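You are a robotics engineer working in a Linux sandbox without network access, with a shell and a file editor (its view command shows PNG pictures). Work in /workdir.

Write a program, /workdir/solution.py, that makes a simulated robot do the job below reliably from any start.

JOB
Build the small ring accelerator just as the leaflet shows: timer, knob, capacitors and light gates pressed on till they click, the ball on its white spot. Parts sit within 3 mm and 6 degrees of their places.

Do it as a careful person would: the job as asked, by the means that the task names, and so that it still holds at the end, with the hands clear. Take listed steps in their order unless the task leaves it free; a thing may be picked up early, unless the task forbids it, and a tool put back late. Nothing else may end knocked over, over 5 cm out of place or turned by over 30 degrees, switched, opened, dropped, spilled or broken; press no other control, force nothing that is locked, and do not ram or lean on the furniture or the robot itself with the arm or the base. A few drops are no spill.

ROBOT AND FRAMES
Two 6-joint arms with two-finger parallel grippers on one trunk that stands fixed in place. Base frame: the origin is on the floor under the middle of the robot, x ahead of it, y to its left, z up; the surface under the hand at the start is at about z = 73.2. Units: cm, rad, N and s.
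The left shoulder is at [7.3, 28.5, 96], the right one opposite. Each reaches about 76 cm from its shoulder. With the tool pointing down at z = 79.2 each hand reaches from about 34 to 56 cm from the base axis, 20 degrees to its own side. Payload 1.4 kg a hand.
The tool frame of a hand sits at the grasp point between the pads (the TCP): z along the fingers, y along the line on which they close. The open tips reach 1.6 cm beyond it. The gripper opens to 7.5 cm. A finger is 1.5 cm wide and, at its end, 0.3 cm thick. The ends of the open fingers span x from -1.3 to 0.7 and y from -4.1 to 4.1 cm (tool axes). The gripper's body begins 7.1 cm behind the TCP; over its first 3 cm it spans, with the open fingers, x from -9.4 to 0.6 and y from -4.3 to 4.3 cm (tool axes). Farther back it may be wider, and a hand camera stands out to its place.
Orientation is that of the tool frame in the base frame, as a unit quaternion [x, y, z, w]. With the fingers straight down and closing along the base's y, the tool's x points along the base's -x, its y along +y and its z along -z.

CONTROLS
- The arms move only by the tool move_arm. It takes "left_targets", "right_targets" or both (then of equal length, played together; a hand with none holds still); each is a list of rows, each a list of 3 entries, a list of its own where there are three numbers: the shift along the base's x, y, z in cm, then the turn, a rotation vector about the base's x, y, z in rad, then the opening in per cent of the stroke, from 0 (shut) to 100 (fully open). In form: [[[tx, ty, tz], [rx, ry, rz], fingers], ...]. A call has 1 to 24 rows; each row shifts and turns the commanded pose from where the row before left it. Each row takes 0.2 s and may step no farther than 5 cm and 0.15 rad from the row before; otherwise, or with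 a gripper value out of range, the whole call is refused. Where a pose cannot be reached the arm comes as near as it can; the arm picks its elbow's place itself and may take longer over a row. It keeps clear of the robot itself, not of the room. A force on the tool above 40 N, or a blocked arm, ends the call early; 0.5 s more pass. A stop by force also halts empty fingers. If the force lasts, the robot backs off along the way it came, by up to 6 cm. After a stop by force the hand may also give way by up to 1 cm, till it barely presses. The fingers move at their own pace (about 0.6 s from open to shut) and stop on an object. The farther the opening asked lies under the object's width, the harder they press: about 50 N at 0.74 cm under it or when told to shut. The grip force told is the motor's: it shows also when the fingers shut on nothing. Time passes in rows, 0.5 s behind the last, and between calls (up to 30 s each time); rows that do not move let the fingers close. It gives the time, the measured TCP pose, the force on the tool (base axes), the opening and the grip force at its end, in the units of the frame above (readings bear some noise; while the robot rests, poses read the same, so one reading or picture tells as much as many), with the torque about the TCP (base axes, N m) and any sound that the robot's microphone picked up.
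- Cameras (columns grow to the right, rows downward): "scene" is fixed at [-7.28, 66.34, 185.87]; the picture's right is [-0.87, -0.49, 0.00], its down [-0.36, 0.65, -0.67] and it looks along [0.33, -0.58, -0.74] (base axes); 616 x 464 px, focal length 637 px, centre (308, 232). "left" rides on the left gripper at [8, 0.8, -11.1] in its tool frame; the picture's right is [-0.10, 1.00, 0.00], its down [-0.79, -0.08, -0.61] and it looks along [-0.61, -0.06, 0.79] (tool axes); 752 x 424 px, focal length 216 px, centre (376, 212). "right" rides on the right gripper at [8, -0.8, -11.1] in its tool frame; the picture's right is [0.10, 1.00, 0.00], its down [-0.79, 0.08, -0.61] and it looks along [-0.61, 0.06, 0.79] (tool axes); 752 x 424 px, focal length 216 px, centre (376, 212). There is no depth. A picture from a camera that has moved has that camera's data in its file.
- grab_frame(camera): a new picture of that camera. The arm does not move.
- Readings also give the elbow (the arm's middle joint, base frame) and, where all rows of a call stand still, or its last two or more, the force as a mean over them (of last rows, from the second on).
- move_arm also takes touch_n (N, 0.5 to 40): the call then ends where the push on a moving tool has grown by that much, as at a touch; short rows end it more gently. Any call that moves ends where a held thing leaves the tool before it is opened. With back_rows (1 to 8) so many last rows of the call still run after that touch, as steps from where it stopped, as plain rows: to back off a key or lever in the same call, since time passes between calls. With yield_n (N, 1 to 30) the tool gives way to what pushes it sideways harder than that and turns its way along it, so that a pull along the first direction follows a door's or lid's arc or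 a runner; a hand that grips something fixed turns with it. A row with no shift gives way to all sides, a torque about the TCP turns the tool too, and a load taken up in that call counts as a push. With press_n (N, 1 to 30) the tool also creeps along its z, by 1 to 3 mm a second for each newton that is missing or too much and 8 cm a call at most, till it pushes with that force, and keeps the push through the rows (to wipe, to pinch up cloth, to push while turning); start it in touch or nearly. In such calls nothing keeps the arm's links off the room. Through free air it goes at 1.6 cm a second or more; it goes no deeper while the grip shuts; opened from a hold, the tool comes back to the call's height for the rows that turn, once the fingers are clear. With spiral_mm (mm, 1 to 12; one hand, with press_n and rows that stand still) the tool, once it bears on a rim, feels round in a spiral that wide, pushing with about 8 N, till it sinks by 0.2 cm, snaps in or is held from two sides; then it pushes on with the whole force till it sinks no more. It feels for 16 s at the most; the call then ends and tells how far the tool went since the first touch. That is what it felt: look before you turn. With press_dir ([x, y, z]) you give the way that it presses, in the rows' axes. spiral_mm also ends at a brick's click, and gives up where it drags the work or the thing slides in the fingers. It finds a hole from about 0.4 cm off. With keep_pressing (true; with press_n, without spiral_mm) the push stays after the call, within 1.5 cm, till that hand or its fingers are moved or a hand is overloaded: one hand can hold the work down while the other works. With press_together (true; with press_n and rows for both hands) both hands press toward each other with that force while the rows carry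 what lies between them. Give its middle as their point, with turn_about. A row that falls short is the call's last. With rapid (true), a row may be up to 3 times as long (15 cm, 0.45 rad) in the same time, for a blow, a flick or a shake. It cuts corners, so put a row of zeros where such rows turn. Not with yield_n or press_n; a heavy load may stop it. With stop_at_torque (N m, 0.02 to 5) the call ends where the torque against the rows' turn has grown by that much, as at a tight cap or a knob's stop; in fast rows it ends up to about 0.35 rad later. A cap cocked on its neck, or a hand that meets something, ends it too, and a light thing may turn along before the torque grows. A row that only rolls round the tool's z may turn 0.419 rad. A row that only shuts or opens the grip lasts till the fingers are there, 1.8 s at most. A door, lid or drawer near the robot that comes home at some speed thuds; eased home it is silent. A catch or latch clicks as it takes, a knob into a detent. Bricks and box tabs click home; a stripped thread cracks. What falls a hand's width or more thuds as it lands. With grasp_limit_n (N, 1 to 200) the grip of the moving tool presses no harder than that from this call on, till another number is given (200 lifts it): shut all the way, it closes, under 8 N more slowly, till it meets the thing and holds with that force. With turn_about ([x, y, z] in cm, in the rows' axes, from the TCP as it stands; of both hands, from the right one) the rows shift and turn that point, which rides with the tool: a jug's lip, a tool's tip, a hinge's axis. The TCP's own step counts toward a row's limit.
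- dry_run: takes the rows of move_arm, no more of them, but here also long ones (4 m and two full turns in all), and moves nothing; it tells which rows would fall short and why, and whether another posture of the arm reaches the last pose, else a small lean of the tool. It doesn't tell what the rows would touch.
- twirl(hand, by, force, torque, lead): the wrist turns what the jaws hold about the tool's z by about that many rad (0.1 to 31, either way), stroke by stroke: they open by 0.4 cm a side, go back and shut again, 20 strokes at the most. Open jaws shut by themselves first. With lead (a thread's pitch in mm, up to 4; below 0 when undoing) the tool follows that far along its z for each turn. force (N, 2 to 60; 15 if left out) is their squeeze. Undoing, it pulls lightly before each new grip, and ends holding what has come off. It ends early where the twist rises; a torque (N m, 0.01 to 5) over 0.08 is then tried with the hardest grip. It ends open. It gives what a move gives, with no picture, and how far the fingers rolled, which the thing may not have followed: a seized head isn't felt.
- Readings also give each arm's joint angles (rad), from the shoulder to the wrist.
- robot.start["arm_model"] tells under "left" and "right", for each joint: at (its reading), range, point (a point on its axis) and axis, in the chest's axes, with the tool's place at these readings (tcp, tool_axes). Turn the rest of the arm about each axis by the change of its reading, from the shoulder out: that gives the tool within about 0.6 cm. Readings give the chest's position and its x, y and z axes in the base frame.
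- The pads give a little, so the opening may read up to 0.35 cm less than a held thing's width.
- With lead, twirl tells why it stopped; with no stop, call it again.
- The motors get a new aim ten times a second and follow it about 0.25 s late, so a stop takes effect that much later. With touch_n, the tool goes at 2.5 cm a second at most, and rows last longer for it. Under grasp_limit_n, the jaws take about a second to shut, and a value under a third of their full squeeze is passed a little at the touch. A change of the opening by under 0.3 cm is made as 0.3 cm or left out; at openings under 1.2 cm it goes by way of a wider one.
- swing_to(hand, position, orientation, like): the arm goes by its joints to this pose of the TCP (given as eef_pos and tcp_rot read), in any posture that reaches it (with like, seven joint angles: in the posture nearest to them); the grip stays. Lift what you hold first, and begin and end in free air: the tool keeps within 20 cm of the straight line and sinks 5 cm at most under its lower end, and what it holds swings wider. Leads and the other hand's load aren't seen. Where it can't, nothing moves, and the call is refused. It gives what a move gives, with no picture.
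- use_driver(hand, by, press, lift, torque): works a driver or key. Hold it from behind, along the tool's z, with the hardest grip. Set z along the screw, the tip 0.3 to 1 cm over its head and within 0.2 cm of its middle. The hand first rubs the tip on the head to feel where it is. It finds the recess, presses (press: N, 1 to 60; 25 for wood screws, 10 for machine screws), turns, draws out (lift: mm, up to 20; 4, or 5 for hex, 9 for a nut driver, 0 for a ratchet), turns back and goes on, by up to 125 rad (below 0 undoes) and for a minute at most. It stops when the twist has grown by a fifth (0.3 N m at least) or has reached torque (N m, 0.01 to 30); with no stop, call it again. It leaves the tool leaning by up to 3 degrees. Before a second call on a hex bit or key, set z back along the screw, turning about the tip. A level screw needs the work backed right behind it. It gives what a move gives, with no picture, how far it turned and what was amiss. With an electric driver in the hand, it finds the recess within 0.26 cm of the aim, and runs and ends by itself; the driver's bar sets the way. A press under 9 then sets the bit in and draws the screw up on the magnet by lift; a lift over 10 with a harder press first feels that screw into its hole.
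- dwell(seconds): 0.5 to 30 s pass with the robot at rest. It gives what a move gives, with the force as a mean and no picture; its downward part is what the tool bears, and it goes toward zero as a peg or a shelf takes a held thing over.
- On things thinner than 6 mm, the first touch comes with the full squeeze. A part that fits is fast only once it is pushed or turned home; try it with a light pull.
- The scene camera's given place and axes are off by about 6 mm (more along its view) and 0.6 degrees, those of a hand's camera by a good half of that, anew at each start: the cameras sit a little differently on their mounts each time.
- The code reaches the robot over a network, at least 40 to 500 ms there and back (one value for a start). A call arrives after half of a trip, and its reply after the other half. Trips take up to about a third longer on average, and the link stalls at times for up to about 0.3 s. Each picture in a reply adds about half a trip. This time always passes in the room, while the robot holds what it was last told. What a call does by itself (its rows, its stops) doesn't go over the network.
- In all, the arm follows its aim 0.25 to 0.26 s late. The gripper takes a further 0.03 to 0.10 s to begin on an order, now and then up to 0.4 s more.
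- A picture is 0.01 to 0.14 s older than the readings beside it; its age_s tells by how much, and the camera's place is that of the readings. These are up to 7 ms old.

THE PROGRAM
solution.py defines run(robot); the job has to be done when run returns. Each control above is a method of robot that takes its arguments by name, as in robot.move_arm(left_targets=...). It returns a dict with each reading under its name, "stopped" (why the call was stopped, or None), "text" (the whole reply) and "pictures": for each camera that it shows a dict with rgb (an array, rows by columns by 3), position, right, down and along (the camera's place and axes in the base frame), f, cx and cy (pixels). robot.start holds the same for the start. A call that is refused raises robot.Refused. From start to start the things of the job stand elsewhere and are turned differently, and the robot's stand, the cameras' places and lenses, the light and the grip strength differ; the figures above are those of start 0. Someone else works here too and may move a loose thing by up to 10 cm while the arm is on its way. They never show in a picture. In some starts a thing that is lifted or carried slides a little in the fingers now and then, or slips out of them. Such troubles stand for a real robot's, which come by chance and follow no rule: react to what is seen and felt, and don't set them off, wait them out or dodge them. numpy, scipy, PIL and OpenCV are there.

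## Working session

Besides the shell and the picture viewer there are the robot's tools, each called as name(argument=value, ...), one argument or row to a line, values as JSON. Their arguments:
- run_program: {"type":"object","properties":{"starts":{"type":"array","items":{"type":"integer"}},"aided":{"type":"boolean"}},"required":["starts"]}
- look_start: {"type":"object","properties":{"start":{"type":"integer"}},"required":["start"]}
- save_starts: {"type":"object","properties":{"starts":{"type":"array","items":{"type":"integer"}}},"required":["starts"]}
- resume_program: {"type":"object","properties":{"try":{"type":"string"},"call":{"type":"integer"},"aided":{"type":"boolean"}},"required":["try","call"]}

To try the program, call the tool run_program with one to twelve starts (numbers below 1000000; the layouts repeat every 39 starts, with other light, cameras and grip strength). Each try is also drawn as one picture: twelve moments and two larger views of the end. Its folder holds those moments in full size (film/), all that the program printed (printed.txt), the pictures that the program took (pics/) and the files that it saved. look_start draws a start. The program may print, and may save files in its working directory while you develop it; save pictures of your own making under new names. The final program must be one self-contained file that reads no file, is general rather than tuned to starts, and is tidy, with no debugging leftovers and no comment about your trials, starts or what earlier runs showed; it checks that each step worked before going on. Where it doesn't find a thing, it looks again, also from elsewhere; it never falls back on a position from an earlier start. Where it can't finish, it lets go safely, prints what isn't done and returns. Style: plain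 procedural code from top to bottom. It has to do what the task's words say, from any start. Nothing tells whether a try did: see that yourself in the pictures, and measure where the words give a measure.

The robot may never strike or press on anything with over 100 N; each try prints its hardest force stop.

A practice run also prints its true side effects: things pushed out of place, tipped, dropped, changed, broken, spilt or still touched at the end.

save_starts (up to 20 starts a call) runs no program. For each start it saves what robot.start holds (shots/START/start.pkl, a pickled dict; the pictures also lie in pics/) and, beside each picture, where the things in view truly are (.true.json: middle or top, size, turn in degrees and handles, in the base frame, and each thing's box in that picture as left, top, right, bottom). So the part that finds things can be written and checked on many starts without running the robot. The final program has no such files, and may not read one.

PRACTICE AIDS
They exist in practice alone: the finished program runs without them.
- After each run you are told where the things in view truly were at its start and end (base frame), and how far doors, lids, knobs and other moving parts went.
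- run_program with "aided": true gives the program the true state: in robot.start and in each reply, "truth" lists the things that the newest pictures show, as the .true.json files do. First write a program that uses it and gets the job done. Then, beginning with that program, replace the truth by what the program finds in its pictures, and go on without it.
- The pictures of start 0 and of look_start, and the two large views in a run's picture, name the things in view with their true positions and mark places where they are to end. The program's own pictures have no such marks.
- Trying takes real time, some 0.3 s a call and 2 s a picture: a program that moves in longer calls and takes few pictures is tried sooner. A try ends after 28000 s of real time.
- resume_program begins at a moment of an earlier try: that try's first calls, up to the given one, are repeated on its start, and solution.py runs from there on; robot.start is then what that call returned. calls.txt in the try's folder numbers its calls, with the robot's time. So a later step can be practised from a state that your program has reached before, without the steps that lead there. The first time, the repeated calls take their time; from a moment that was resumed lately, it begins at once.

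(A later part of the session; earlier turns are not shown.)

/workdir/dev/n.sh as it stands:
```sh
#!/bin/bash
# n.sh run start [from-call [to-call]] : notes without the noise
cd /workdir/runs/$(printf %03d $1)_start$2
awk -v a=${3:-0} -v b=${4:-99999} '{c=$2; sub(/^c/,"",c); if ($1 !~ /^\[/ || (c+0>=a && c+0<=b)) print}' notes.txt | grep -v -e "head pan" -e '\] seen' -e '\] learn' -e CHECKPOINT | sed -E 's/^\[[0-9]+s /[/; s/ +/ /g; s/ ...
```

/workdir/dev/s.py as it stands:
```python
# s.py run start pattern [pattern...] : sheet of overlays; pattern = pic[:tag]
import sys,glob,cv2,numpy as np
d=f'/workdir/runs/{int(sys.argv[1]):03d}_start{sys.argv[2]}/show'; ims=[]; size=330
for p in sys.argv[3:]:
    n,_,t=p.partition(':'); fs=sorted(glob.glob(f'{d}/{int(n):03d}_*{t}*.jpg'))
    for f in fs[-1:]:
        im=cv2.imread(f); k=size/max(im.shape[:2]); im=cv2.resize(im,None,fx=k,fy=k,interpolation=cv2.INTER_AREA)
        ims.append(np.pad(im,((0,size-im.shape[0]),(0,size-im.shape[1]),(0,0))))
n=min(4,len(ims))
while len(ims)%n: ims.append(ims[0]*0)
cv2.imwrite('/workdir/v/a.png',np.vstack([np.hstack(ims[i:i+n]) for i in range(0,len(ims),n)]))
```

```bash
cd /workdir; for s in 30 108 33 111 98 99; do echo == $s; grep -E 'MOVE|TROUBLE|SLID (est|hold)|found ball|Error|thud' runs/025_start$s/notes.txt | sed -E 's/^\[[0-9]+s /[/; s/ +/ /g; s/\[ /[/g; s/(\.[0-9])[0-9]+/\1/g; s/MOVE //; s/SLID //; s/TROUBLE/T/' | cut -c1-105 | head -$([ $s = 30 -o $s = 108 ] && echo 12 || echo 32); done
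```

```text
== 30
[c50 p23] found ball [68.7 -16.0 73.6] 0.6
[c52 p24] T no grasp suits the part [[69.0, -16.3, 73.7]]
[c56 p25] T no grasp suits the part [[69.0, -16.3, 73.7]]
[c58 p25] ball right [68.3 -15.9 73.6] (np.int64(1), np.int64(2)) 1.0 36.0 [0.7 0. -0.6]
[c60 p26] T the grasp does not suit the part as it lies [[69.0, -16.3, 73.7]]
[c192 p83] T not found [[69.0, -16.3, 73.7]]
[c195 p84] found ball [68.8 -15.6 73.7] 0.7
[c197 p85] T no grasp suits the part [[69.0, -16.3, 73.7]]
[c201 p86] T no grasp suits the part [[69.0, -16.3, 73.7]]
[c205 p87] T no grasp suits the part [[69.0, -16.3, 73.7]]
[c337 p144] T not found [[69.0, -16.3, 73.7]]
[c340 p145] found ball [68.3 -16.2 73.6] 0.7
== 108
[c50 p23] found ball [68.5 -16.3 73.6] 0.7
[c52 p24] T no grasp suits the part [[69.0, -16.3, 73.7]]
[c56 p25] T no grasp suits the part [[69.0, -16.3, 73.7]]
[c60 p26] T no grasp suits the part [[69.0, -16.3, 73.7]]
[c84 p35] found ball [69.1 -14.1 73.7] 0.7
[c86 p36] T no grasp suits the part [[69.0, -16.3, 73.7]]
[c90 p37] T no grasp suits the part [[69.0, -16.3, 73.7]]
[c94 p38] T no grasp suits the part [[69.0, -16.3, 73.7]]
[c230 p95] T not found [[69.0, -16.3, 73.7]]
[c233 p96] found ball [68.4 -16.1 73.6] 0.7
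[c235 p97] T no grasp suits the part [[69.0, -16.3, 73.7]]
[c239 p98] T no grasp suits the part [[69.0, -16.3, 73.7]]
== 33
[c65 p30] found ball [51.8 -82.1 73.7 ] 0.7
[c65 p30] ball right [51.8 -82.1 73.7 ] (np.int64(1), np.int64(2)) 2.2 37.5 [0.2 -0.7 -0.6]
[c67 p31] T the grasp does not suit the part as it lies [[50.6, -82.3, 73.7]]
[c69 p31] ball right [51.6 -82.0 73.7] (np.int64(1), np.int64(1)) 1.0 11.1 [0.5 -0.5 -0.6]
[c72 p32] est [51.6 -82.2 73.6] [[50.6, -82.3, 73.7]]
[c80 p33] T the part does not show between the fingers []
[c83 p33] ball right [51.6 -82.2 73.6] (np.int64(1), np.int64(2)) 1.0 39.8 [0.3 -0.6 -0.6]
[c86 p34] est [51.9 -82.3 73.7 ] [[50.6, -82.3, 73.7]]
[c97 p35] awkward right 2 [67.6 -52.5 73.7 ] 1.1
[c111 p36] hold [-2.4 -0.1 0.2]
[c113 p37] found ball [68.0 -52.7 73.6] 0.6
[c113 p37] ball right [68.0 -52.7 73.6] (np.int64(1), np.int64(1)) 1.0 5.5 [0.7 -0.0 -0.6]
[c115 p38] est [68.3 -52.8 73.5] [[67.2, -53.2, 73.7]]
[c122 p39] awkward right 3 [21.8 -76.6 73.7 ] 1.1
[c135 p40] hold [0.3 -0.8 0.6]
[c143 p44] found ball [21.6 -76.7 73.7 ] 0.7
[c143 p44] ball right [21.6 -76.7 73.7 ] (np.int64(1), np.int64(0)) 1.0 3.0 [0. 0. -1.]
[c145 p45] est [21.6 -76.5 73.6] [[20.6, -76.6, 73.7]]
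[c150 p46] awkward right 1 [25.5 -80.3 73.7 ] 1.4
[c163 p47] hold [-0.1 -0.2 -2.0]
[c171 p51] found ball [25.7 -80.4 73.7 ] 0.6
[c171 p51] ball right [25.7 -80.4 73.7 ] (np.int64(1), np.int64(0)) 1.0 4.3 [0. -0.3 -0.9]
[c173 p52] est [25.6 -80.1 73.7] [[24.7, -80.6, 73.7]]
[c179 p53] awkward right 1 [26.1 -80.3 73.7 ] 1.4
[c192 p54] hold [0.2 -0.0 -1.2]
[c200 p58] found ball [26.4 -81.1 73.7 ] 0.7
[c200 p58] ball right [26.4 -81.1 73.7 ] (np.int64(1), np.int64(0)) 1.0 3.6 [-0. -0.3 -0.9]
[c202 p59] est [26.2 -80.9 73.7] [[25.2, -81.2, 73.7]]
[c224 p61] hold [-0.5 0.1 -4.0]
== 111
[c53 p24] found ball [51.7 -82.3 73.7] 0.6
[c53 p24] ball right [51.7 -82.3 73.7] (np.int64(1), np.int64(2)) 1.0 37.3 [0.5 -0.5 -0.6]
[c55 p25] est [51.9 -81.9 73.7] [[50.6, -82.3, 73.7]]
[c62 p26] T the part does not show between the fingers [[50.6, -82.3, 73.7]]
[c67 p26] ball right [51.9 -81.9 73.7] (np.int64(1), np.int64(2)) 1.0 37.5 [0.5 -0.5 -0.6]
[c69 p27] est [51.8 -82.1 73.7] [[50.6, -82.3, 73.7]]
[c79 p28] T the part does not show between the fingers [[50.6, -82.3, 73.7]]
[c83 p28] ball right [51.8 -82.1 73.7] (np.int64(1), np.int64(2)) 1.0 40.0 [0.5 -0.5 -0.6]
[c85 p29] est [51.8 -82.1 73.7 ] [[50.6, -82.3, 73.7]]
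[c94 p30] awkward right 0 [62.9 -39.4 73.7 ] 2.4
[c95 p30] TEXT ['heard: thud, thud', 'stopped in row 2 (right hand): the held thing left the tool; the co
[c95 p30] T the arm has not arrived: stopped in row 2 (right hand): the held thing left the tool; the com
[c221 p87] T not found [[73.1, -101.1, 0.7]]
[c341 p141] T not found [[73.1, -101.1, 0.7]]
[c460 p195] T not found [[73.1, -101.1, 0.7]]
[c521 p222] found ball [65.3 -32.4 73.7] 0.7
[c523 p223] T no grasp suits the part [[73.1, -101.1, 0.7]]
[c649 p280] T not found [[73.1, -101.1, 0.7]]
== 98
[c51 p23] found ball [45.0 -76.3 73.8] 0.7
[c51 p23] ball right [45.0 -76.3 73.8] (np.int64(1), np.int64(0)) 1.0 4.2 [0.4 -0.2 -0.8]
[c53 p24] est [45.1 -76.5 73.8] [[45.4, -76.4, 73.9]]
[c66 p25] TEXT ['heard: thud, thud']
[c66 p25] T the fingers have not shut on the part [[82.2, -104.5, 0.7]]
[c71 p25] ball right [45.1 -76.5 73.7] (np.int64(1), np.int64(1)) 1.0 6.3 [0.4 -0.4 -0.7]
[c73 p26] T the part is not where it was []
[c137 p54] found ball [52.3 -57.7 73.9 ] 0.6
[c137 p54] ball right [52.3 -57.7 73.9 ] (np.int64(1), np.int64(0)) 1.0 4.3 [0.3 -0. -0.9]
[c139 p55] T the part is not where it was []
[c263 p112] T not found []
[c380 p166] T not found []
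[c497 p220] T not found []
[c615 p274] T not found []
[c732 p328] found ball [40.4 31.5 73.7 ] 0.7
== 99
[c51 p23] found ball [57.8 -74.4 73.6] 0.6
[c51 p23] ball right [57.8 -74.4 73.6] (np.int64(1), np.int64(1)) 1.0 6.1 [0.5 -0.5 -0.6]
[c53 p24] est [57.7 -74.4 73.6] [[57.7, -74.5, 73.7]]
[c60 p25] awkward right 0 [62.5 -11.9 73.7 ] 2.5
[c76 p26] hold [0.6 -0.0 0.4 ]
[c83 p29] found ball [63.9 -11.3 73.6] 0.7
[c83 p29] ball right [63.9 -11.3 73.6] (np.int64(1), np.int64(2)) 2.2 36.8 [0.5 -0.3 -0.7]
[c85 p30] est [63.8 -11.5 73.6] [[63.8, -11.5, 73.7]]
[c95 p31] T the fingers have not shut on the part [[80.8, -12.3, 73.7]]
[c100 p31] ball right [64.1 -11.5 73.8] (np.int64(1), np.int64(2)) 2.2 39.5 [0.2 -0.2 -0.9]
[c103 p32] T the part is not where it was [[80.8, -12.3, 73.7]]
[c231 p89] T not found [[80.8, -12.3, 73.7]]
[c348 p143] T not found [[80.8, -12.3, 73.7]]
[c465 p197] T not found [[80.8, -12.3, 73.7]]
[c582 p251] T not found [[80.8, -12.3, 73.7]]
[c699 p305] T not found [[80.8, -12.3, 73.7]]
```

```bash
cd /workdir && dev/n.sh 25 98 51 66 | cut -c1-150; python dev/s.py 25 98 24:hover 25:grasp; cp v/a.png v/b.png; python dev/s.py 25 111 25:hover 26:grasp; cp v/a.png v/c.png;  python dev/s.py 25 33 32:hover 33:grasp; cp v/a.png v/d.png; python dev/s.py 25 99 30:hover 31:grasp; python - <<'E'
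import cv2,numpy as np
a=[cv2.imread(f'/workdir/v/{k}.png') for k in 'bcda']
cv2.imwrite('/workdir/v/a.png',np.vstack([np.hstack(a[:2]),np.hstack(a[2:])]))
E
```

```text
[c51 p23] found blue coil [23.1 -55.7 75.1] 0.7
[c51 p23] found orange coil [39.3 -59.4 75.1] 0.7
[c51 p23] found timer [22.8 -70.4 74.4 ] 0.7
[c51 p23] found capacitor [39.3 -69.5 74.0] 0.8
[c51 p23] found capacitor [47.2 -63.9 74.1] 0.8
[c51 p23] found track curve [39.3 1.9 74.3] 0.9
[c51 p23] found track curve [50. 4.0 74.4] 0.9
[c51 p23] found track curve [31.6 1.2 74.3] 0.8
[c51 p23] found track curve [22.8 -0.0 74.3] 0.9
[c51 p23] found lock clip [30.1 16.0 74.3] 0.8
[c51 p23] found lock clip [20.7 14.7 74.4 ] 0.7
[c51 p23] found lock clip [47.7 17.5 74.3] 0.9
[c51 p23] found lock clip [35.9 14.5 74.3] 0.8
[c51 p23] found lock clip [53.6 21.3 74.2 ] 0.8
[c51 p23] found lock clip [58.3 7.7 74.1] 0.8
[c51 p23] found green disc [47.9 -71.5 73.5 ] 0.8
[c51 p23] found light gate [36.6 -77.2 73.8] 0.7
[c51 p23] found light gate [54.3 -66.2 73.8] 0.7
[c51 p23] found knob [50.3 -57.6 74.0] 0.8
[c51 p23] found ball [45.0 -76.3 73.8] 0.7
[c51 p23] MOVE ball right [45.0 -76.3 73.8] (np.int64(1), np.int64(0)) 1.0 4.2 [0.4 -0.2 -0.8]
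[c53 p24] recheck capacitor False 0.9 0.7 [1.9 -0.9 -1.9 0.3 0.0 -0.7]
[c53 p24] recheck green disc False 0.9 0.7 [1.6 -1.3 -0.0 0.1 -0.5 -6.7]
[c53 p24] recheck light gate False 0.7 0.7 [0.4 -1.4 -0.6 -2.3 -0.7 -1. ]
[c53 p24] recheck ball True 0.8 0.8 [0.5 -2.0 -0.2 0. 0. 0.0]
[c53 p24] SLID est [45.1 -76.5 73.8] [[45.4, -76.4, 73.9]]
[c53 p24] settle [-2.5 -5.4 0. 0.2 0.0 0.0]
[c54 p24] lower [-1.0 -0.9 -57.5 0.3 0.1 0.0] lag [0. 0. 0.] [-1.4 2.6 -0.3]
[c55 p24] lower [0.7 0.9 -50.1 -0.5 0.0 0.1] lag [0.7 0.8 -0.7] [4. -4. 0.1]
[c56 p24] lower [1.5 -0.7 -37.8 -0.1 -0.1 -0.2] lag [2.3 0.2 3.5] [2.4 -3.6 -0.1]
[c57 p24] lower [-0.4 -0.1 -35.0 0.2 0.1 -0.3] lag [1.7 0.0 -1.5] [-2.4 2.5 1. ]
[c58 p24] lower [0.9 0.2 -28.4 0.0 -0.0 0.1 ] lag [2.7 0.2 -2.9] [0.3 -0.4 0.1]
[c59 p24] lower [0.7 -1.6 -19.2 -0.0 -0.1 -0.0] lag [3.4 -1.3 -1.7] [-4.5 4.1 0.7]
[c60 p24] lower [0.8 -0.1 -8.0 -0.3 -0.3 0.0] lag [4.3 -1.4 1.4 ] [-2.4 2.3 0. ]
[c62 p25] refit 0.8 0.7 [0.6 -0.7 -0.9 0. -0. 0.0] free -0.1 [0.2 -0.6 -0.6 0. 0. 0.0]
[c62 p25] settle [1.6 -1.5 -1.2 0.1 0.0 -0.0]
[c63 p25] settle [-0.9 1.7 -3.5 0.5 0.3 -0.0]
[c65 p25] shut 0.0 44.4 [2.3 1.0 4.2 0. 0.2 0.4]
[c66 p25] TEXT ['heard: thud, thud']
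[c66 p25] TROUBLE the fingers have not shut on the part [[82.2, -104.5, 0.7]]
```

View /workdir/v/a.png

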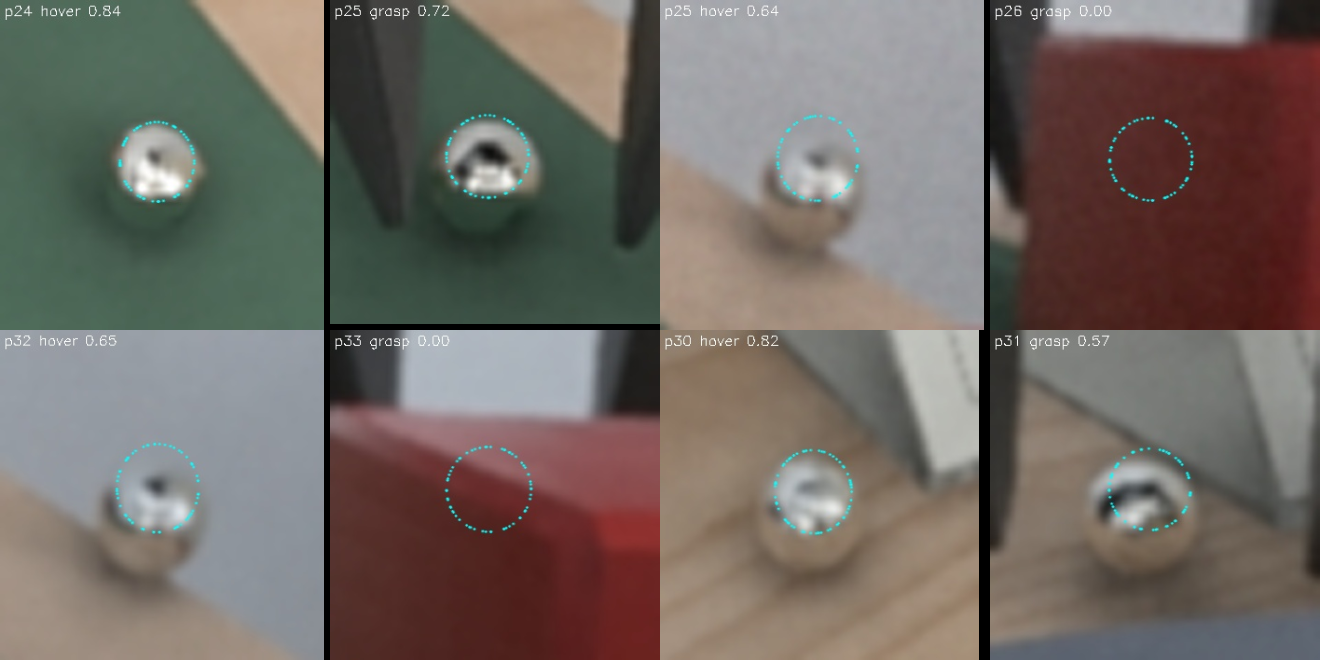

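```bash
cd /workdir; ls; wc -l src/*; cat src/1_core* src/2_shapes*
```

```text
__pycache__
dev
mk.sh
pics
runs
shots
solution.py
src
start0
v
   209 src/1_core.py
   364 src/2_shapes.py
   336 src/3_fit.py
   427 src/4_find.py
   408 src/5_move.py
   223 src/6_plan.py
   576 src/7_act.py
    43 src/8_run.py
  2586 total
"""Builds the small ring accelerator from its kit.

The hand cameras find the board and the parts by their colours and edges. Pictures of the
board also calibrate each arm. A planner picks grasps, with stops on the mat where a part
has to be turned over or handed to the other arm. Lengths are in cm, angles in rad.
"""
import itertools
from contextlib import suppress
from functools import partial
from types import SimpleNamespace as Record

import cv2
import numpy as np
from scipy.spatial import ConvexHull
from scipy.spatial.transform import Rotation

PI = np.pi
DEG = PI / 180
MAT_TOP = 73.2
MAT_THICKNESS = 0.2
BOARD_TOP = MAT_TOP + 1.0
STROKE = 7.5

world = Record()


class Trouble(Exception):
    """A step has not worked and has to be taken up afresh."""


# ---------------------------------------------------------------- poses (4 x 4 matrices)

def shift(x=0.0, y=0.0, z=0.0):
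    x, y, z = np.broadcast_arrays(x, y, z)
    T = np.tile(np.eye(4), x.shape + (1, 1))
    T[..., 0, 3], T[..., 1, 3], T[..., 2, 3] = x, y, z
    return T


def turn(axis, angle):
    i, j = {"x": (1, 2), "y": (2, 0), "z": (0, 1)}[axis]
    T = np.tile(np.eye(4), np.shape(angle) + (1, 1))
    T[..., i, i] = T[..., j, j] = np.cos(angle)
    T[..., j, i] = np.sin(angle)
    T[..., i, j] = -np.sin(angle)
    return T


def pose(position, axes):
    T = np.eye(4)
    u, _, v = np.linalg.svd(np.asarray(axes, float))
    T[:3, :3], T[:3, 3] = u @ v, position
    return T


def inverse(T):
    return np.linalg.inv(T)


def carry(T, points):
    """The points, moved by one pose or by each of several."""
    return np.asarray(points, float) @ np.swapaxes(T[..., :3, :3], -1, -2) + T[..., None, :3, 3]


def nudge(step):
    """The pose of a shift and a rotation vector."""
    T = shift(*step[:3])
    T[:3, :3] = cv2.Rodrigues(np.array(step[3:], float))[0]
    return T


def gap(A, B):
    """The shift and rotation vector that lead from A to B, in the axes of A."""
    T = inverse(A) @ B
    return np.r_[T[:3, 3], Rotation.from_matrix(T[:3, :3]).as_rotvec()]


def stride(A, B):
    """The shift and rotation vector that lead from A to B, in the outer axes."""
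    return (gap(A, B).reshape(2, 3) @ A[:3, :3].T).ravel()


def moved(T, step):
    """The pose after a shift and a turn about its own origin, in the outer axes."""
    return shift(*(T[:3, 3] + step[:3])) @ nudge(np.r_[0, 0, 0, step[3:]]) @ shift(*-T[:3, 3]) @ T


def adjoint(T):
    """Takes a small step from the inner axes of T to the outer ones."""
    R = T[:3, :3]
    return np.block([[R, np.cross(T[:3, 3], R.T).T], [np.zeros((3, 3)), R]])


def spread(length, angle):
    """The covariance of a small step; each argument is one deviation or three."""
    return np.diag(np.r_[np.broadcast_to(length, 3), np.broadcast_to(angle, 3)] ** 2)


def restated(covariance, T):
    return adjoint(T) @ covariance @ adjoint(T).T


def norm(v):
    return np.linalg.norm(v, axis=-1)


def unit(v):
    return v / np.maximum(norm(v), 1e-9)[..., None]


# ---------------------------------------------------------------- the arms' kinematics

JOINT_RANGE = np.array([[-2.57, 3.0], [-1.52, 2.04], [0.05, 3.04], [-1.525, 1.525], [0.045, 3.09], [-2.05, 2.05]])
# With its elbow any straighter than this, the arm shakes.
LEAST_ELBOW = 0.5
UPPER_ARM, FOREARM, WRIST_LINK, WRIST_TO_TCP = 26.4, (-6.0, 0, 24.5), 7.4, (4.4, 0, 16.63)
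# An arm's errors: six joint offsets, its base's pose, its camera's pose, and the sag of three joints.
ERROR_SPREAD = np.r_[np.array([0.8, 0.8, 0.8, 2.8, 2, 2.5]) * DEG, 1.1, 0.5, 0.6, np.array([0.25, 0.7, 0.05]) * DEG,
                     [0.4] * 3, [0.4 * DEG] * 3, np.array([0.3, 0.8, 1.5]) * DEG]
USUAL_SAG = np.array([0.45, 0.6, 2.0]) * DEG


def link_frames(arm, q):
    """The frames of elbow, wrist pitch, wrist yaw and tool on the arm's own base."""
    q = np.moveaxis(q, -1, 0)
    elbow = turn("z", arm.side * q[0]) @ shift(x=2) @ turn("y", q[1]) @ shift(z=UPPER_ARM)
    pitch = elbow @ turn("y", q[2]) @ shift(*FOREARM)
    yaw = pitch @ turn("y", q[3]) @ shift(z=WRIST_LINK)
    tool = yaw @ turn("x", arm.side * (q[4] - PI / 2)) @ turn("z", arm.side * q[5]) @ shift(*WRIST_TO_TCP)
    return elbow, pitch, yaw, tool


def solve_joints(arm, T, least_bend=0.0):
    """The joint angles for tool poses on the arm's own base; beyond its reach, the arm points toward them."""
    R = T[..., :3, :3]
    x, y, z = np.moveaxis(T[..., :3, 3] - R @ WRIST_TO_TCP, -1, 0)
    heading = np.arctan2(y, x)
    c, s = np.cos(heading), np.sin(heading)
    pitch = np.arctan2(c * R[..., 0, 2] + s * R[..., 1, 2], R[..., 2, 2]) % (2 * PI)
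    across = [c * R[..., 1, k] - s * R[..., 0, k] for k in range(3)]
    out = np.hypot(x, y) - 2 - WRIST_LINK * np.sin(pitch)
    up = z - WRIST_LINK * np.cos(pitch)
    fore = norm(FOREARM)
    cosine = (out ** 2 + up ** 2 - UPPER_ARM ** 2 - fore ** 2) / (2 * UPPER_ARM * fore)
    bend = np.arccos(np.clip(cosine, -1, np.cos(least_bend)))
    shoulder = np.arctan2(out, up) - np.arctan2(fore * np.sin(bend), UPPER_ARM + fore * np.cos(bend))
    elbow = bend - np.arctan2(FOREARM[0], FOREARM[2])
    return np.stack([arm.side * heading, shoulder, elbow, pitch - shoulder - elbow,
                     PI / 2 - arm.side * np.arcsin(np.clip(across[2], -1, 1)),
                     arm.side * np.arctan2(across[0], across[1])], -1)


def calibration(arm, state=None):
    """The arm's true base, its true camera mount and all its errors."""
    errors = (world.state if state is None else state)[arm.slot]
    return arm.base @ nudge(errors[6:12]), arm.mount @ nudge(errors[12:18]), errors


def joint_errors(errors, q):
    """How far the joints truly stand from their readings: offsets, and sag under the arm's weight."""
    leans = np.sin(np.cumsum(q[..., 1:4], -1) - [0, 0.24, 0]) * [0.87, 0.55, 0.19]
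    result = np.zeros(np.shape(q)) + errors[:6]
    result[..., 1:4] += np.cumsum(leans[..., ::-1], -1)[..., ::-1] * (USUAL_SAG + errors[18:])
    return result


def true_frames(arm, q, state=None):
    base, _, errors = calibration(arm, state)
    return [base @ frame for frame in link_frames(arm, q + joint_errors(errors, q))]


def tool_at(arm, q, state=None):
    """Where the tool truly is at these joint readings."""
    return true_frames(arm, q, state)[3]


def camera_at(arm, q, state=None):
    return tool_at(arm, q, state) @ calibration(arm, state)[1]


def joints_for(arm, T, least_bend=0.0):
    """The joint readings at which the tool truly has these poses."""
    base, _, errors = calibration(arm)
    q = solve_joints(arm, inverse(base) @ T, least_bend)
    return q - joint_errors(errors, q - joint_errors(errors, q))


def nearest_joints(arm, T):
    """The joint readings for these poses, or for the nearest ones that the arm can take."""
    return joints_for(arm, T, 0.24).clip(*JOINT_RANGE.T)


def slack(q):
    """How far the joints stay from their limits; below zero where they cannot be had."""
    return np.minimum(np.minimum(q - JOINT_RANGE[:, 0], JOINT_RANGE[:, 1] - q).min(-1), q[..., 2] - LEAST_ELBOW)


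# The landmarks lie level; the filter's state holds their x, y and yaw behind the errors of both arms.
BOARD = Record(slot=np.arange(42, 45), top=BOARD_TOP)
MAT = Record(slot=np.arange(45, 48), top=MAT_TOP)


def landmark_pose(landmark, state=None):
    x, y, yaw = (world.state if state is None else state)[landmark.slot]
    return shift(x, y, landmark.top) @ turn("z", yaw)


def board_pose():
    return landmark_pose(BOARD)


# ---------------------------------------------------------------- shapes
# A shape is a set of edge samples, for fitting it to pictures, and of convex solids, for
# hidden edges, silhouettes and clearances. Patches are solids of another colour.

def sketch(step=0.2):
    return Record(samples=[], solids=[], patches=[], step=step)


def add_edge(s, a, b, weight=1.0, drawn=0, radius=0.0):
    """A straight edge, a drawn line or, with a radius, one flank of a cylinder."""
    a, b = np.array(a, float), np.array(b, float)
    n = max(1, round(norm(b - a) / s.step))
    for t in (np.arange(n) + 0.5) / n:
        s.samples.append(np.r_[a + (b - a) * t, unit(b - a), radius, drawn, weight])


def add_path(s, points, weight=1.0, closed=True):
    for a, b in zip(points, points[1:] + points[:1] if closed else points[1:]):
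        add_edge(s, a, b, weight)


def add_arc(s, T, radius, start=0.0, end=2 * PI, weight=1.0, drawn=0):
    n = max(8, int((end - start) * radius / s.step))
    for at in T @ turn("z", start + (end - start) * (np.arange(n) + 0.5) / n) @ shift(x=radius):
        s.samples.append(np.r_[at[:3, 3], at[:3, 1], 0, drawn, weight])


def rectangle(x0, x1, y0, y1, z):
    return [(x0, y0, z), (x1, y0, z), (x1, y1, z), (x0, y1, z)]


def block(x0, x1, y0, y1, z0, z1):
    return np.array(rectangle(x0, x1, y0, y1, z0) + rectangle(x0, x1, y0, y1, z1), float)


def cylinder(T, radius, height):
    ring = (turn("z", np.arange(12) * PI / 6) @ shift(x=radius))[:, :3, 3]
    return carry(T, np.r_[ring, ring + [0, 0, height]])


def add_box(s, *limits, foot=1.0, solid=True):
    corners = block(*limits)
    add_path(s, list(corners[:4]), foot)
    add_path(s, list(corners[4:]))
    for a, b in zip(corners[:4], corners[4:]):
        add_edge(s, a, b)
    if solid:
        s.solids.append(corners)


def add_drum(s, T, radius, height, top=1.0, foot=1.0, own_colour=True):
    add_arc(s, T, radius, weight=foot)
    add_arc(s, T @ shift(z=height), radius, weight=top)
    for side in (-1, 1):
        add_edge(s, *carry(T, [(0, 0, 0), (0, 0, height)]), radius=side * radius)
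    s.solids.append(cylinder(T, radius, height))
    if not own_colour:
        s.patches.append((s.solids[-1], None))


def add_eyelet(s, x, y, radius, height):
    add_drum(s, shift(x, y), radius, height, foot=0.5)
    for z in (0, height):
        add_arc(s, shift(x, y, z), 0.325)


def finished(s):
    rows = np.array([row for row in s.samples if row[8] > 0]).reshape(-1, 9)
    planes = [np.unique(ConvexHull(solid).equations.round(5), axis=0) for solid in s.solids]
    return Record(points=rows[:, :3], tangents=rows[:, 3:6], traits=rows[:, 6:] * [1, 1, s.step],
                  solids=s.solids, planes=planes, patches=s.patches)


def joined(members):
    """One shape from several, each with its pose."""
    return Record(points=np.concatenate([carry(T, s.points) for s, T in members]),
                  tangents=np.concatenate([s.tangents @ T[:3, :3].T for s, T in members]),
                  traits=np.concatenate([s.traits for s, _ in members]),
                  solids=[carry(T, solid) for s, T in members for solid in s.solids],
                  planes=[planes @ inverse(T) for s, T in members for planes in s.planes], patches=[])


BOARD_HALF, MAT_HALF, MAT_STUD = (17.6, 12.8), (19.41, 49.92), (17.4, -47.9, 0.1)
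PINS = [(a * x, b * y) for x, y in ((3.8, 10.7), (6.2, 10.7), (15.7, 1.2)) for a in (-1, 1) for b in (-1, 1)]
PIN_HEIGHT, SOCKET_HEIGHT, TRACK_HEIGHT, EYELET_HEIGHT, TIMER_HEIGHT, SHAFT_X = 1.9, 0.6, 2.57, 0.57, 2.35, 1.94


def board_shape(outline_only=False):
    s = sketch(0.3)
    x, y = BOARD_HALF
    add_box(s, -x, x, -y, y, MAT_TOP - BOARD_TOP, 0, foot=0)
    if outline_only:
        return finished(s)
    for side in (-1, 1):
        for radius in (6.32, 9.72):
            add_edge(s, (-5, side * radius, 0), (5, side * radius, 0), drawn=1)
            add_arc(s, shift(x=5 * side) @ turn("z", -side * PI / 2), radius, 0, PI, drawn=1)
        add_path(s, rectangle(-2.18, 2.18, side * 10.83, side * 12.2, 0))
    for pin in PINS:
        add_drum(s, shift(*pin), 0.3, PIN_HEIGHT - 0.3, top=0, foot=0)
        s.solids[-1] = cylinder(shift(*pin), 0.3, PIN_HEIGHT)
    for x, half in ((0, 3.56), (-7.6, 1.46), (7.6, 1.46)):
        x0, x1, y = x - half, x + half, 2.36
        add_box(s, x0, x1, -y, y, 0, SOCKET_HEIGHT, solid=False)
        add_box(s, x0 + 0.3, x1 - 0.3, 0.3 - y, y - 0.3, 0, SOCKET_HEIGHT, solid=False)
        for wall in ((x0, x0 + 0.3, -y, y), (x1 - 0.3, x1, -y, y), (x0, x1, -y, 0.3 - y), (x0, x1, y - 0.3, y)):
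            s.solids.append(block(*wall, 0, SOCKET_HEIGHT))
    return finished(s)


def mat_shape():
    s = sketch(1.0)
    x, y = MAT_HALF
    add_path(s, rectangle(-x, x, -y, y, 0))
    return finished(s)


PROFILE = [(-1.6, 0), (-1.6, TRACK_HEIGHT), (-0.78, TRACK_HEIGHT), (-0.44, 1.92),
           (0.44, 1.92), (0.78, TRACK_HEIGHT), (1.6, TRACK_HEIGHT), (1.6, 0)]
PROFILE_WEIGHTS = (0.5, 1, 1, 0.5, 0.5, 1, 1, 0.5)


def track_solids(a, b):
    """The two walls and the floor of the track between two of its cross-sections."""
    return [np.array([end[i] for end in (a, b) for i in piece]) for piece in ((0, 1, 2, 3), (4, 5, 6, 7), (0, 3, 4, 7))]


def coil_shape():
    s = sketch()
    axis = shift(z=2.6) @ turn("y", PI / 2)
    for side in (-1, 1):
        inner, outer = ([(side * x, y, z) for y, z in PROFILE] for x in (1.8, 4.95))
        add_path(s, outer)
        for a, b, weight in zip(inner, outer, PROFILE_WEIGHTS):
            add_edge(s, a, b, weight)
        s.solids += track_solids(inner, outer) + [block(side * 3.8 - 0.55, side * 3.8 + 0.55, -2.3, -1.6, 0, EYELET_HEIGHT)]
        add_drum(s, axis @ shift(z=side * 1.5), 2.3, side * 0.3)
        add_eyelet(s, side * 3.8, -2.7, 0.88, EYELET_HEIGHT)
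        add_drum(s, shift(-3.5, side * 1.21, TRACK_HEIGHT), 0.17, 0.55, top=0, foot=0, own_colour=False)
    add_drum(s, axis @ shift(z=-1.5), 2.0, 3.0, top=0, foot=0, own_colour=False)
    return finished(s)


def curve_shape():
    """A quarter circle of track, with its origin in its own middle."""
    s = sketch()
    angles = np.linspace(0.0075, PI / 2 - 0.0075, 13)
    for (y, z), weight in zip(PROFILE, PROFILE_WEIGHTS):
        add_arc(s, shift(z=z), 8 + y, angles[0], angles[-1], weight)
    sections = [list(carry(T, [(8 + y, 0, z) for y, z in PROFILE])) for T in turn("z", angles)]
    for a, b in zip(sections, sections[1:]):
        s.solids += track_solids(a, b)
    for end, order in ((0, [0, 1, 2]), (-1, [1, 0, 2])):
        add_path(s, sections[end])
        add_eyelet(s, *np.array([10.7, 1.2])[order[:2]], 0.88, EYELET_HEIGHT)
        s.solids.append(block(9.4, 10.3, 0.65, 1.75, 0, EYELET_HEIGHT)[:, order])
    return joined([(finished(s), inverse(CURVE_MIDDLE))])


CURVE_MIDDLE = turn("z", PI / 4) @ shift(x=8)


def clip_shape():
    s = sketch(0.15)
    add_box(s, -0.6, 0.6, -0.72, 0.72, 0, 3.28, foot=0.5)
    for side in (-1, 1):
        add_eyelet(s, side * 1.2, 0, 0.82, 0.72)
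    return finished(s)


def gate_shape():
    s = sketch(0.15)
    add_box(s, -0.65, 0.65, -1.7, 1.7, 1.36, 2.78)
    add_arc(s, shift(z=2.81), 0.28, weight=0.5)
    s.patches.append((cylinder(shift(z=2.8), 0.4, 0), None))
    for side in (-1, 1):
        add_box(s, -0.62, 0.62, side * 0.82, side * 1.69, 0.91, 1.36)
        add_drum(s, shift(y=side * 1.21), 0.41, 0.91, top=0)
    return finished(s)


def capacitor_shape():
    s = sketch()
    add_box(s, -1.1, 1.1, -2, 2, 0, 3.4)
    s.patches += [(np.array(rectangle(-0.7, 0.7, -1.6, 1.6, 3.4)), None)]
    return finished(s)


def timer_shape():
    s = sketch()
    add_box(s, -3.2, 3.2, -2, 2, 0, TIMER_HEIGHT, foot=0.7)
    display = rectangle(-2.8, 0.6, -0.4, 1.2, TIMER_HEIGHT)
    add_path(s, display)
    s.patches += [(np.array(rectangle(-2.8, 0.6, -1.7, -0.6, TIMER_HEIGHT)), None), (np.array(display), (0, 0, 1))]
    add_drum(s, shift(SHAFT_X, 0, TIMER_HEIGHT), 0.6, 0.23, foot=0, own_colour=False)
    add_drum(s, shift(SHAFT_X, 0, TIMER_HEIGHT + 0.23), 0.27, 1.2, top=0, foot=0, own_colour=False)
    return finished(s)


def knob_shape():
    s = sketch(0.12)
    add_drum(s, shift(), 0.97, 1.46, top=0.5, foot=0.7)
    add_arc(s, shift(z=1.7), 0.81)
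    s.solids.append(cylinder(shift(), 0.81, 1.7))
    s.patches.append((cylinder(shift(), 0.3, 0), (0, 0, -1)))
    return finished(s)


BALL_RADIUS = 0.7


def ball_shape():
    """The bright part of the mirror ball. Each sample stands for the outline in one direction."""
    s = sketch(0.12)
    directions = [(turn("z", 2.4 * k) @ turn("y", np.arccos(1 - (k + 0.5) / 30)))[:3, 2] for k in range(60)]
    s.samples = [np.r_[0, 0, 0.22, d, 0.52, 2, 0.6] for d in directions]
    s.solids.append(0.54 * np.array(directions) + [0, 0, 0.22])
    return finished(s)


def disc_shape():
    s = sketch()
    add_drum(s, shift(), 2.1, 0.7, foot=0.5)
    return finished(s)


FINGER_TIP = 1.55
FINGER_SECTIONS = np.array([(FINGER_TIP, -0.73, 0.3), (-1.1, -2.55, 0.76), (-4.9, -5.2, 2.35), (-6.2, -9.4, 2.55)])


def finger_shape(side):
    """One finger in the tool's frame with the gripper shut; sections are z, far x and thickness."""
    s = sketch(0.15)
    flank = [(0.6, side * y, z) for z, _, y in FINGER_SECTIONS]
    add_path(s, flank, closed=False)
    add_path(s, [(0.6, side * 0.33, -5.35), (0.6, -side * 0.06, FINGER_TIP), flank[0]], closed=False)
    add_path(s, [(0.6, -side * 0.06, FINGER_TIP), (-0.73, 0, FINGER_TIP), (-4.71, 0, -4.3)], closed=False)
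    sections = [rectangle(x, 0.6, side * 0.02, side * y, z) for z, x, y in FINGER_SECTIONS]
    for section in sections[1:]:
        section[1] = (0.6, side * 0.3, section[1][2])
    s.solids = [np.array(a + b) for a, b in zip(sections, sections[1:])]
    return finished(s)


def palm_shape():
    s = sketch()
    s.solids = [block(-9.4, 0.6, -4.7, 4.7, -10.1, -6.0), cylinder(shift(-4.4, 0, -22), 3.4, 12)]
    return finished(s)


FINGERS = {side: finger_shape(side) for side in (-1, 1)}
PALM = palm_shape()
BARE_BOARD = board_shape()
MAT_EDGE = mat_shape()


def gripper_shape(opening):
    return joined([(PALM, shift())] + [(FINGERS[side], shift(y=side * opening / 2)) for side in (-1, 1)])


# ---------------------------------------------------------------- the kit

def rest_pose(shape, middle, down):
    """How a shape comes to lie when it is laid with this direction down, its middle over the origin."""
    corners = np.concatenate(shape.solids)
    planes = ConvexHull(corners).equations
    down = unit(np.array(down, float))
    for _ in range(9):
        down = planes[(-(planes @ np.r_[middle, 1]) / np.maximum(planes[:, :3] @ down, 1e-9)).argmin(), :3]
    level = np.eye(3)[abs(down).argmin()]
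    T = pose((0, 0, 0), [np.cross(np.cross(down, level), down), np.cross(level, down), -down]) @ shift(*-np.array(middle))
    return shift(z=-carry(T, corners)[:, 2].min()) @ T


def pinches(axis, width, spots, cost=0.0, step=10):
    """Grasps across an axis at some spots, from all round it: tool pose, width and cost."""
    across = {"x": turn("z", PI / 2), "y": shift(), "z": turn("x", PI / 2)}[axis]
    return [(shift(*spot) @ across @ turn("x", flip) @ turn("y", angle) @ shift(x, 0, depth - FINGER_TIP), width, cost + extra)
            for spot in spots for flip in (0, PI) for angle in np.arange(0, 360, step) * DEG
            for x, depth, extra in ((0.25, 0.9, 0), (0.15, 0.5, 0.3), (-0.15, 0.4, 0.6))]


def make_kind(name, colour, shape, middle, grasps, places, turns=1, downs=((0, 0, -1),), rims=(0.0,),
              clicks=False, drop=0.0, berth=0.0):
    """A kind of part.

    It looks the same after so many turns about z. Off its mark, it comes to rest on a rim, so high above its place.
    It may be let go up to drop above its place, and is kept a berth along its x while it passes its neighbours.
    """
    others = [down for down in np.r_[np.eye(3), -np.eye(3)[2 * (turns > 1):]] if tuple(down) not in downs]
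    tools, widths, costs = (np.array(column) for column in zip(*grasps)) if grasps else ([], [], [])
    return Record(name=name, colour=colour, shape=shape, middle=np.array(middle, float), places=places,
                  tools=tools, widths=widths, costs=costs, twins=turn("z", np.arange(turns) * 2 * PI / turns),
                  rests=np.array([rest_pose(shape, middle, down) for down in [*downs, *others]]), usual_rests=len(downs),
                  radius=norm(np.concatenate(shape.solids) - middle).max(), rims=np.array(rims), engage=max(rims),
                  clicks=clicks, drop=drop, berth=berth)


def coil_kind(colour, yaw):
    grasps = (pinches("y", 4.6, [(0, 0, 2.9)]) + pinches("y", 3.2, [(-3.1, 0, 1.8), (3.1, 0, 1.8)], 1.5)
              + pinches("z", 4.6, [(0, 0, 2.6)], 1))
    return make_kind(colour + " coil", colour, coil_shape(), (0, -0.1, 2.0), grasps, [turn("z", yaw) @ shift(y=-8)], rims=[PIN_HEIGHT])


def curve_kind():
    """The pads have to bear evenly on the inner wall, or they would turn the curve."""
    pad = np.linspace([(0.6, 0, FINGER_TIP), (-0.73, 0, FINGER_TIP)], [(0.6, 0, -2.5), (-3.5, 0, -2.5)], 40).reshape(-1, 3)
    grasps = []
    for tool, width, cost in pinches("x", 3.2, [(0, 0, 1.5)]):
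        _, along, height = carry(tool, pad).T
        along = along[height < TRACK_HEIGHT - 0.1]
        tool = shift(y=-(along.min() + along.max()) / 2) @ tool
        grasps += [(shift(x=-8) @ turn("z", angle * DEG) @ shift(x=8) @ tool, width, cost + extra)
                   for angle, extra in ((0, 0), (-15, 0.7), (15, 0.7), (-30, 1.8), (30, 1.8))]
    places = [shift(x) @ turn("z", k * PI / 2) @ CURVE_MIDDLE for k, x in enumerate((5, -5, -5, 5))]
    return make_kind("track curve", "grey", curve_shape(), (-0.7, 0, 1.2), grasps + pinches("z", TRACK_HEIGHT, [(0, 0, 1.3)], 1),
                     places, rims=[TRACK_HEIGHT, PIN_HEIGHT], berth=0.15)


HALF_LAP = np.concatenate([shift(np.arange(-5, 5, 0.2), -8), shift(x=5) @ turn("z", np.arange(0, PI, 0.025)) @ shift(y=-8)])
TRACK_LINE = shift(z=1.92 + BALL_RADIUS) @ np.concatenate([HALF_LAP, turn("z", PI) @ HALF_LAP])


def ball_kind():
    """Its place is tilted, so that the fingers lean away from the coil. The last two grasps take it from the track."""
    white_spot = shift(3.65, -8, 1.92 + BALL_RADIUS) @ turn("y", 4 * DEG)
    kind = make_kind("ball", "pale", ball_shape(), (0, 0, 0), [], [white_spot], 24, drop=0.6)
    kind.tools = np.array([turn("y", PI) @ shift(x, 0, depth - FINGER_TIP)
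                           for x, depth in ((0.05, 0.28), (-0.25, 0.25), (0.05, -0.35), (-0.4, -0.35))])
    kind.widths, kind.costs = np.full(4, 2 * BALL_RADIUS), np.array([0, 1.5, 30, 36])
    kind.twins = np.concatenate([kind.twins @ turn("y", pitch * DEG) for pitch in range(-50, 31, 10)])
    kind.rests = shift(z=[BALL_RADIUS])
    return kind


SIDEWAYS = ((1, 0, 0), (0, 0, -1))
TIMER = make_kind("timer", "purple", timer_shape(), (0, 0, 1.2),
                  pinches("y", 4, [(0, 0, 1.6)]) + pinches("y", 4, [(-1.5, 0, 1.6), (1.5, 0, 1.6)], 1)
                  + pinches("x", 6.4, [(0, 0, 1.6)], 1) + pinches("z", TIMER_HEIGHT, [(-0.5, 0, 1.2)], 1),
                  [shift()], rims=[SOCKET_HEIGHT], clicks=True)
CAPACITOR = make_kind("capacitor", "red", capacitor_shape(), (0, 0, 1.7),
                      pinches("y", 4, [(0, 0, 1.8)])
                      + pinches("y", 4, [(x, 0, z) for x in (-0.5, 0.5) for z in (1.8, 2.6)], 0.3, step=5)
                      + pinches("x", 2.2, [(0, 0, 2.2)]) + pinches("z", 3.4, [(0, 0, 1.7)], 0.3),
                      [shift(x=-7.6), shift(x=7.6)], 2, SIDEWAYS, [SOCKET_HEIGHT], True)
KNOB = make_kind("knob", "pale", knob_shape(), (0, 0, 0.85), pinches("y", 1.94, [(0, 0, 1.1)]) + pinches("z", 1.7, [(0, 0, 0.85)], 1),
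                 [shift(SHAFT_X, 0, TIMER_HEIGHT + 0.23)], 24, rims=[1.15], clicks=True)
ORANGE_COIL, BLUE_COIL, CURVE, BALL = coil_kind("orange", 0), coil_kind("blue", PI), curve_kind(), ball_kind()
CLIP = make_kind("lock clip", "yellow", clip_shape(), (0, 0, 1.2),
                 pinches("x", 1.2, [(0, 0, 2.4)]) + pinches("y", 1.44, [(0, 0, 2.4)]) + pinches("x", 1.2, [(0, 0, 2.8)], 0.3)
                 + pinches("y", 1.44, [(0, 0, 2.85)], 0.3) + pinches("z", 3.28, [(0, 0, 1.64)], 1),
                 [shift(x, y, EYELET_HEIGHT) @ turn("z", 0 if y else PI / 2)
                  for x, y in ((-5, -10.7), (5, -10.7), (-5, 10.7), (5, 10.7), (-15.7, 0), (15.7, 0))],
                 2, rims=[PIN_HEIGHT - EYELET_HEIGHT])
GATE = make_kind("light gate", "dark", gate_shape(), (0, 0, 1.75),
                 pinches("y", 3.4, [(0, 0, 2.05)]) + pinches("y", 3.4, [(x, 0, 2.15) for x in (-0.45, -0.2, 0.2, 0.45)], 0.4, step=5)
                 + pinches("y", 3.4, [(0, 0, 1.3), (0, 0, 2.5)], 3)
                 + pinches("x", 1.3, [(0, 0, 2.2)])
                 + pinches("z", 2.78, [(x, y, 1.39) for x in (-0.3, 0.3) for y in (-1.21, 1.21)], 2),
                 [shift(-3.5, -8, TRACK_HEIGHT), shift(3.5, 8, TRACK_HEIGHT)], 2, SIDEWAYS, [0.65], True)
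DISC = make_kind("green disc", "lime", disc_shape(), (0, 0, 0.3), [], [], 24)
STEPS = [CAPACITOR, TIMER, KNOB, BLUE_COIL, ORANGE_COIL, CURVE, CLIP, GATE, BALL]
```

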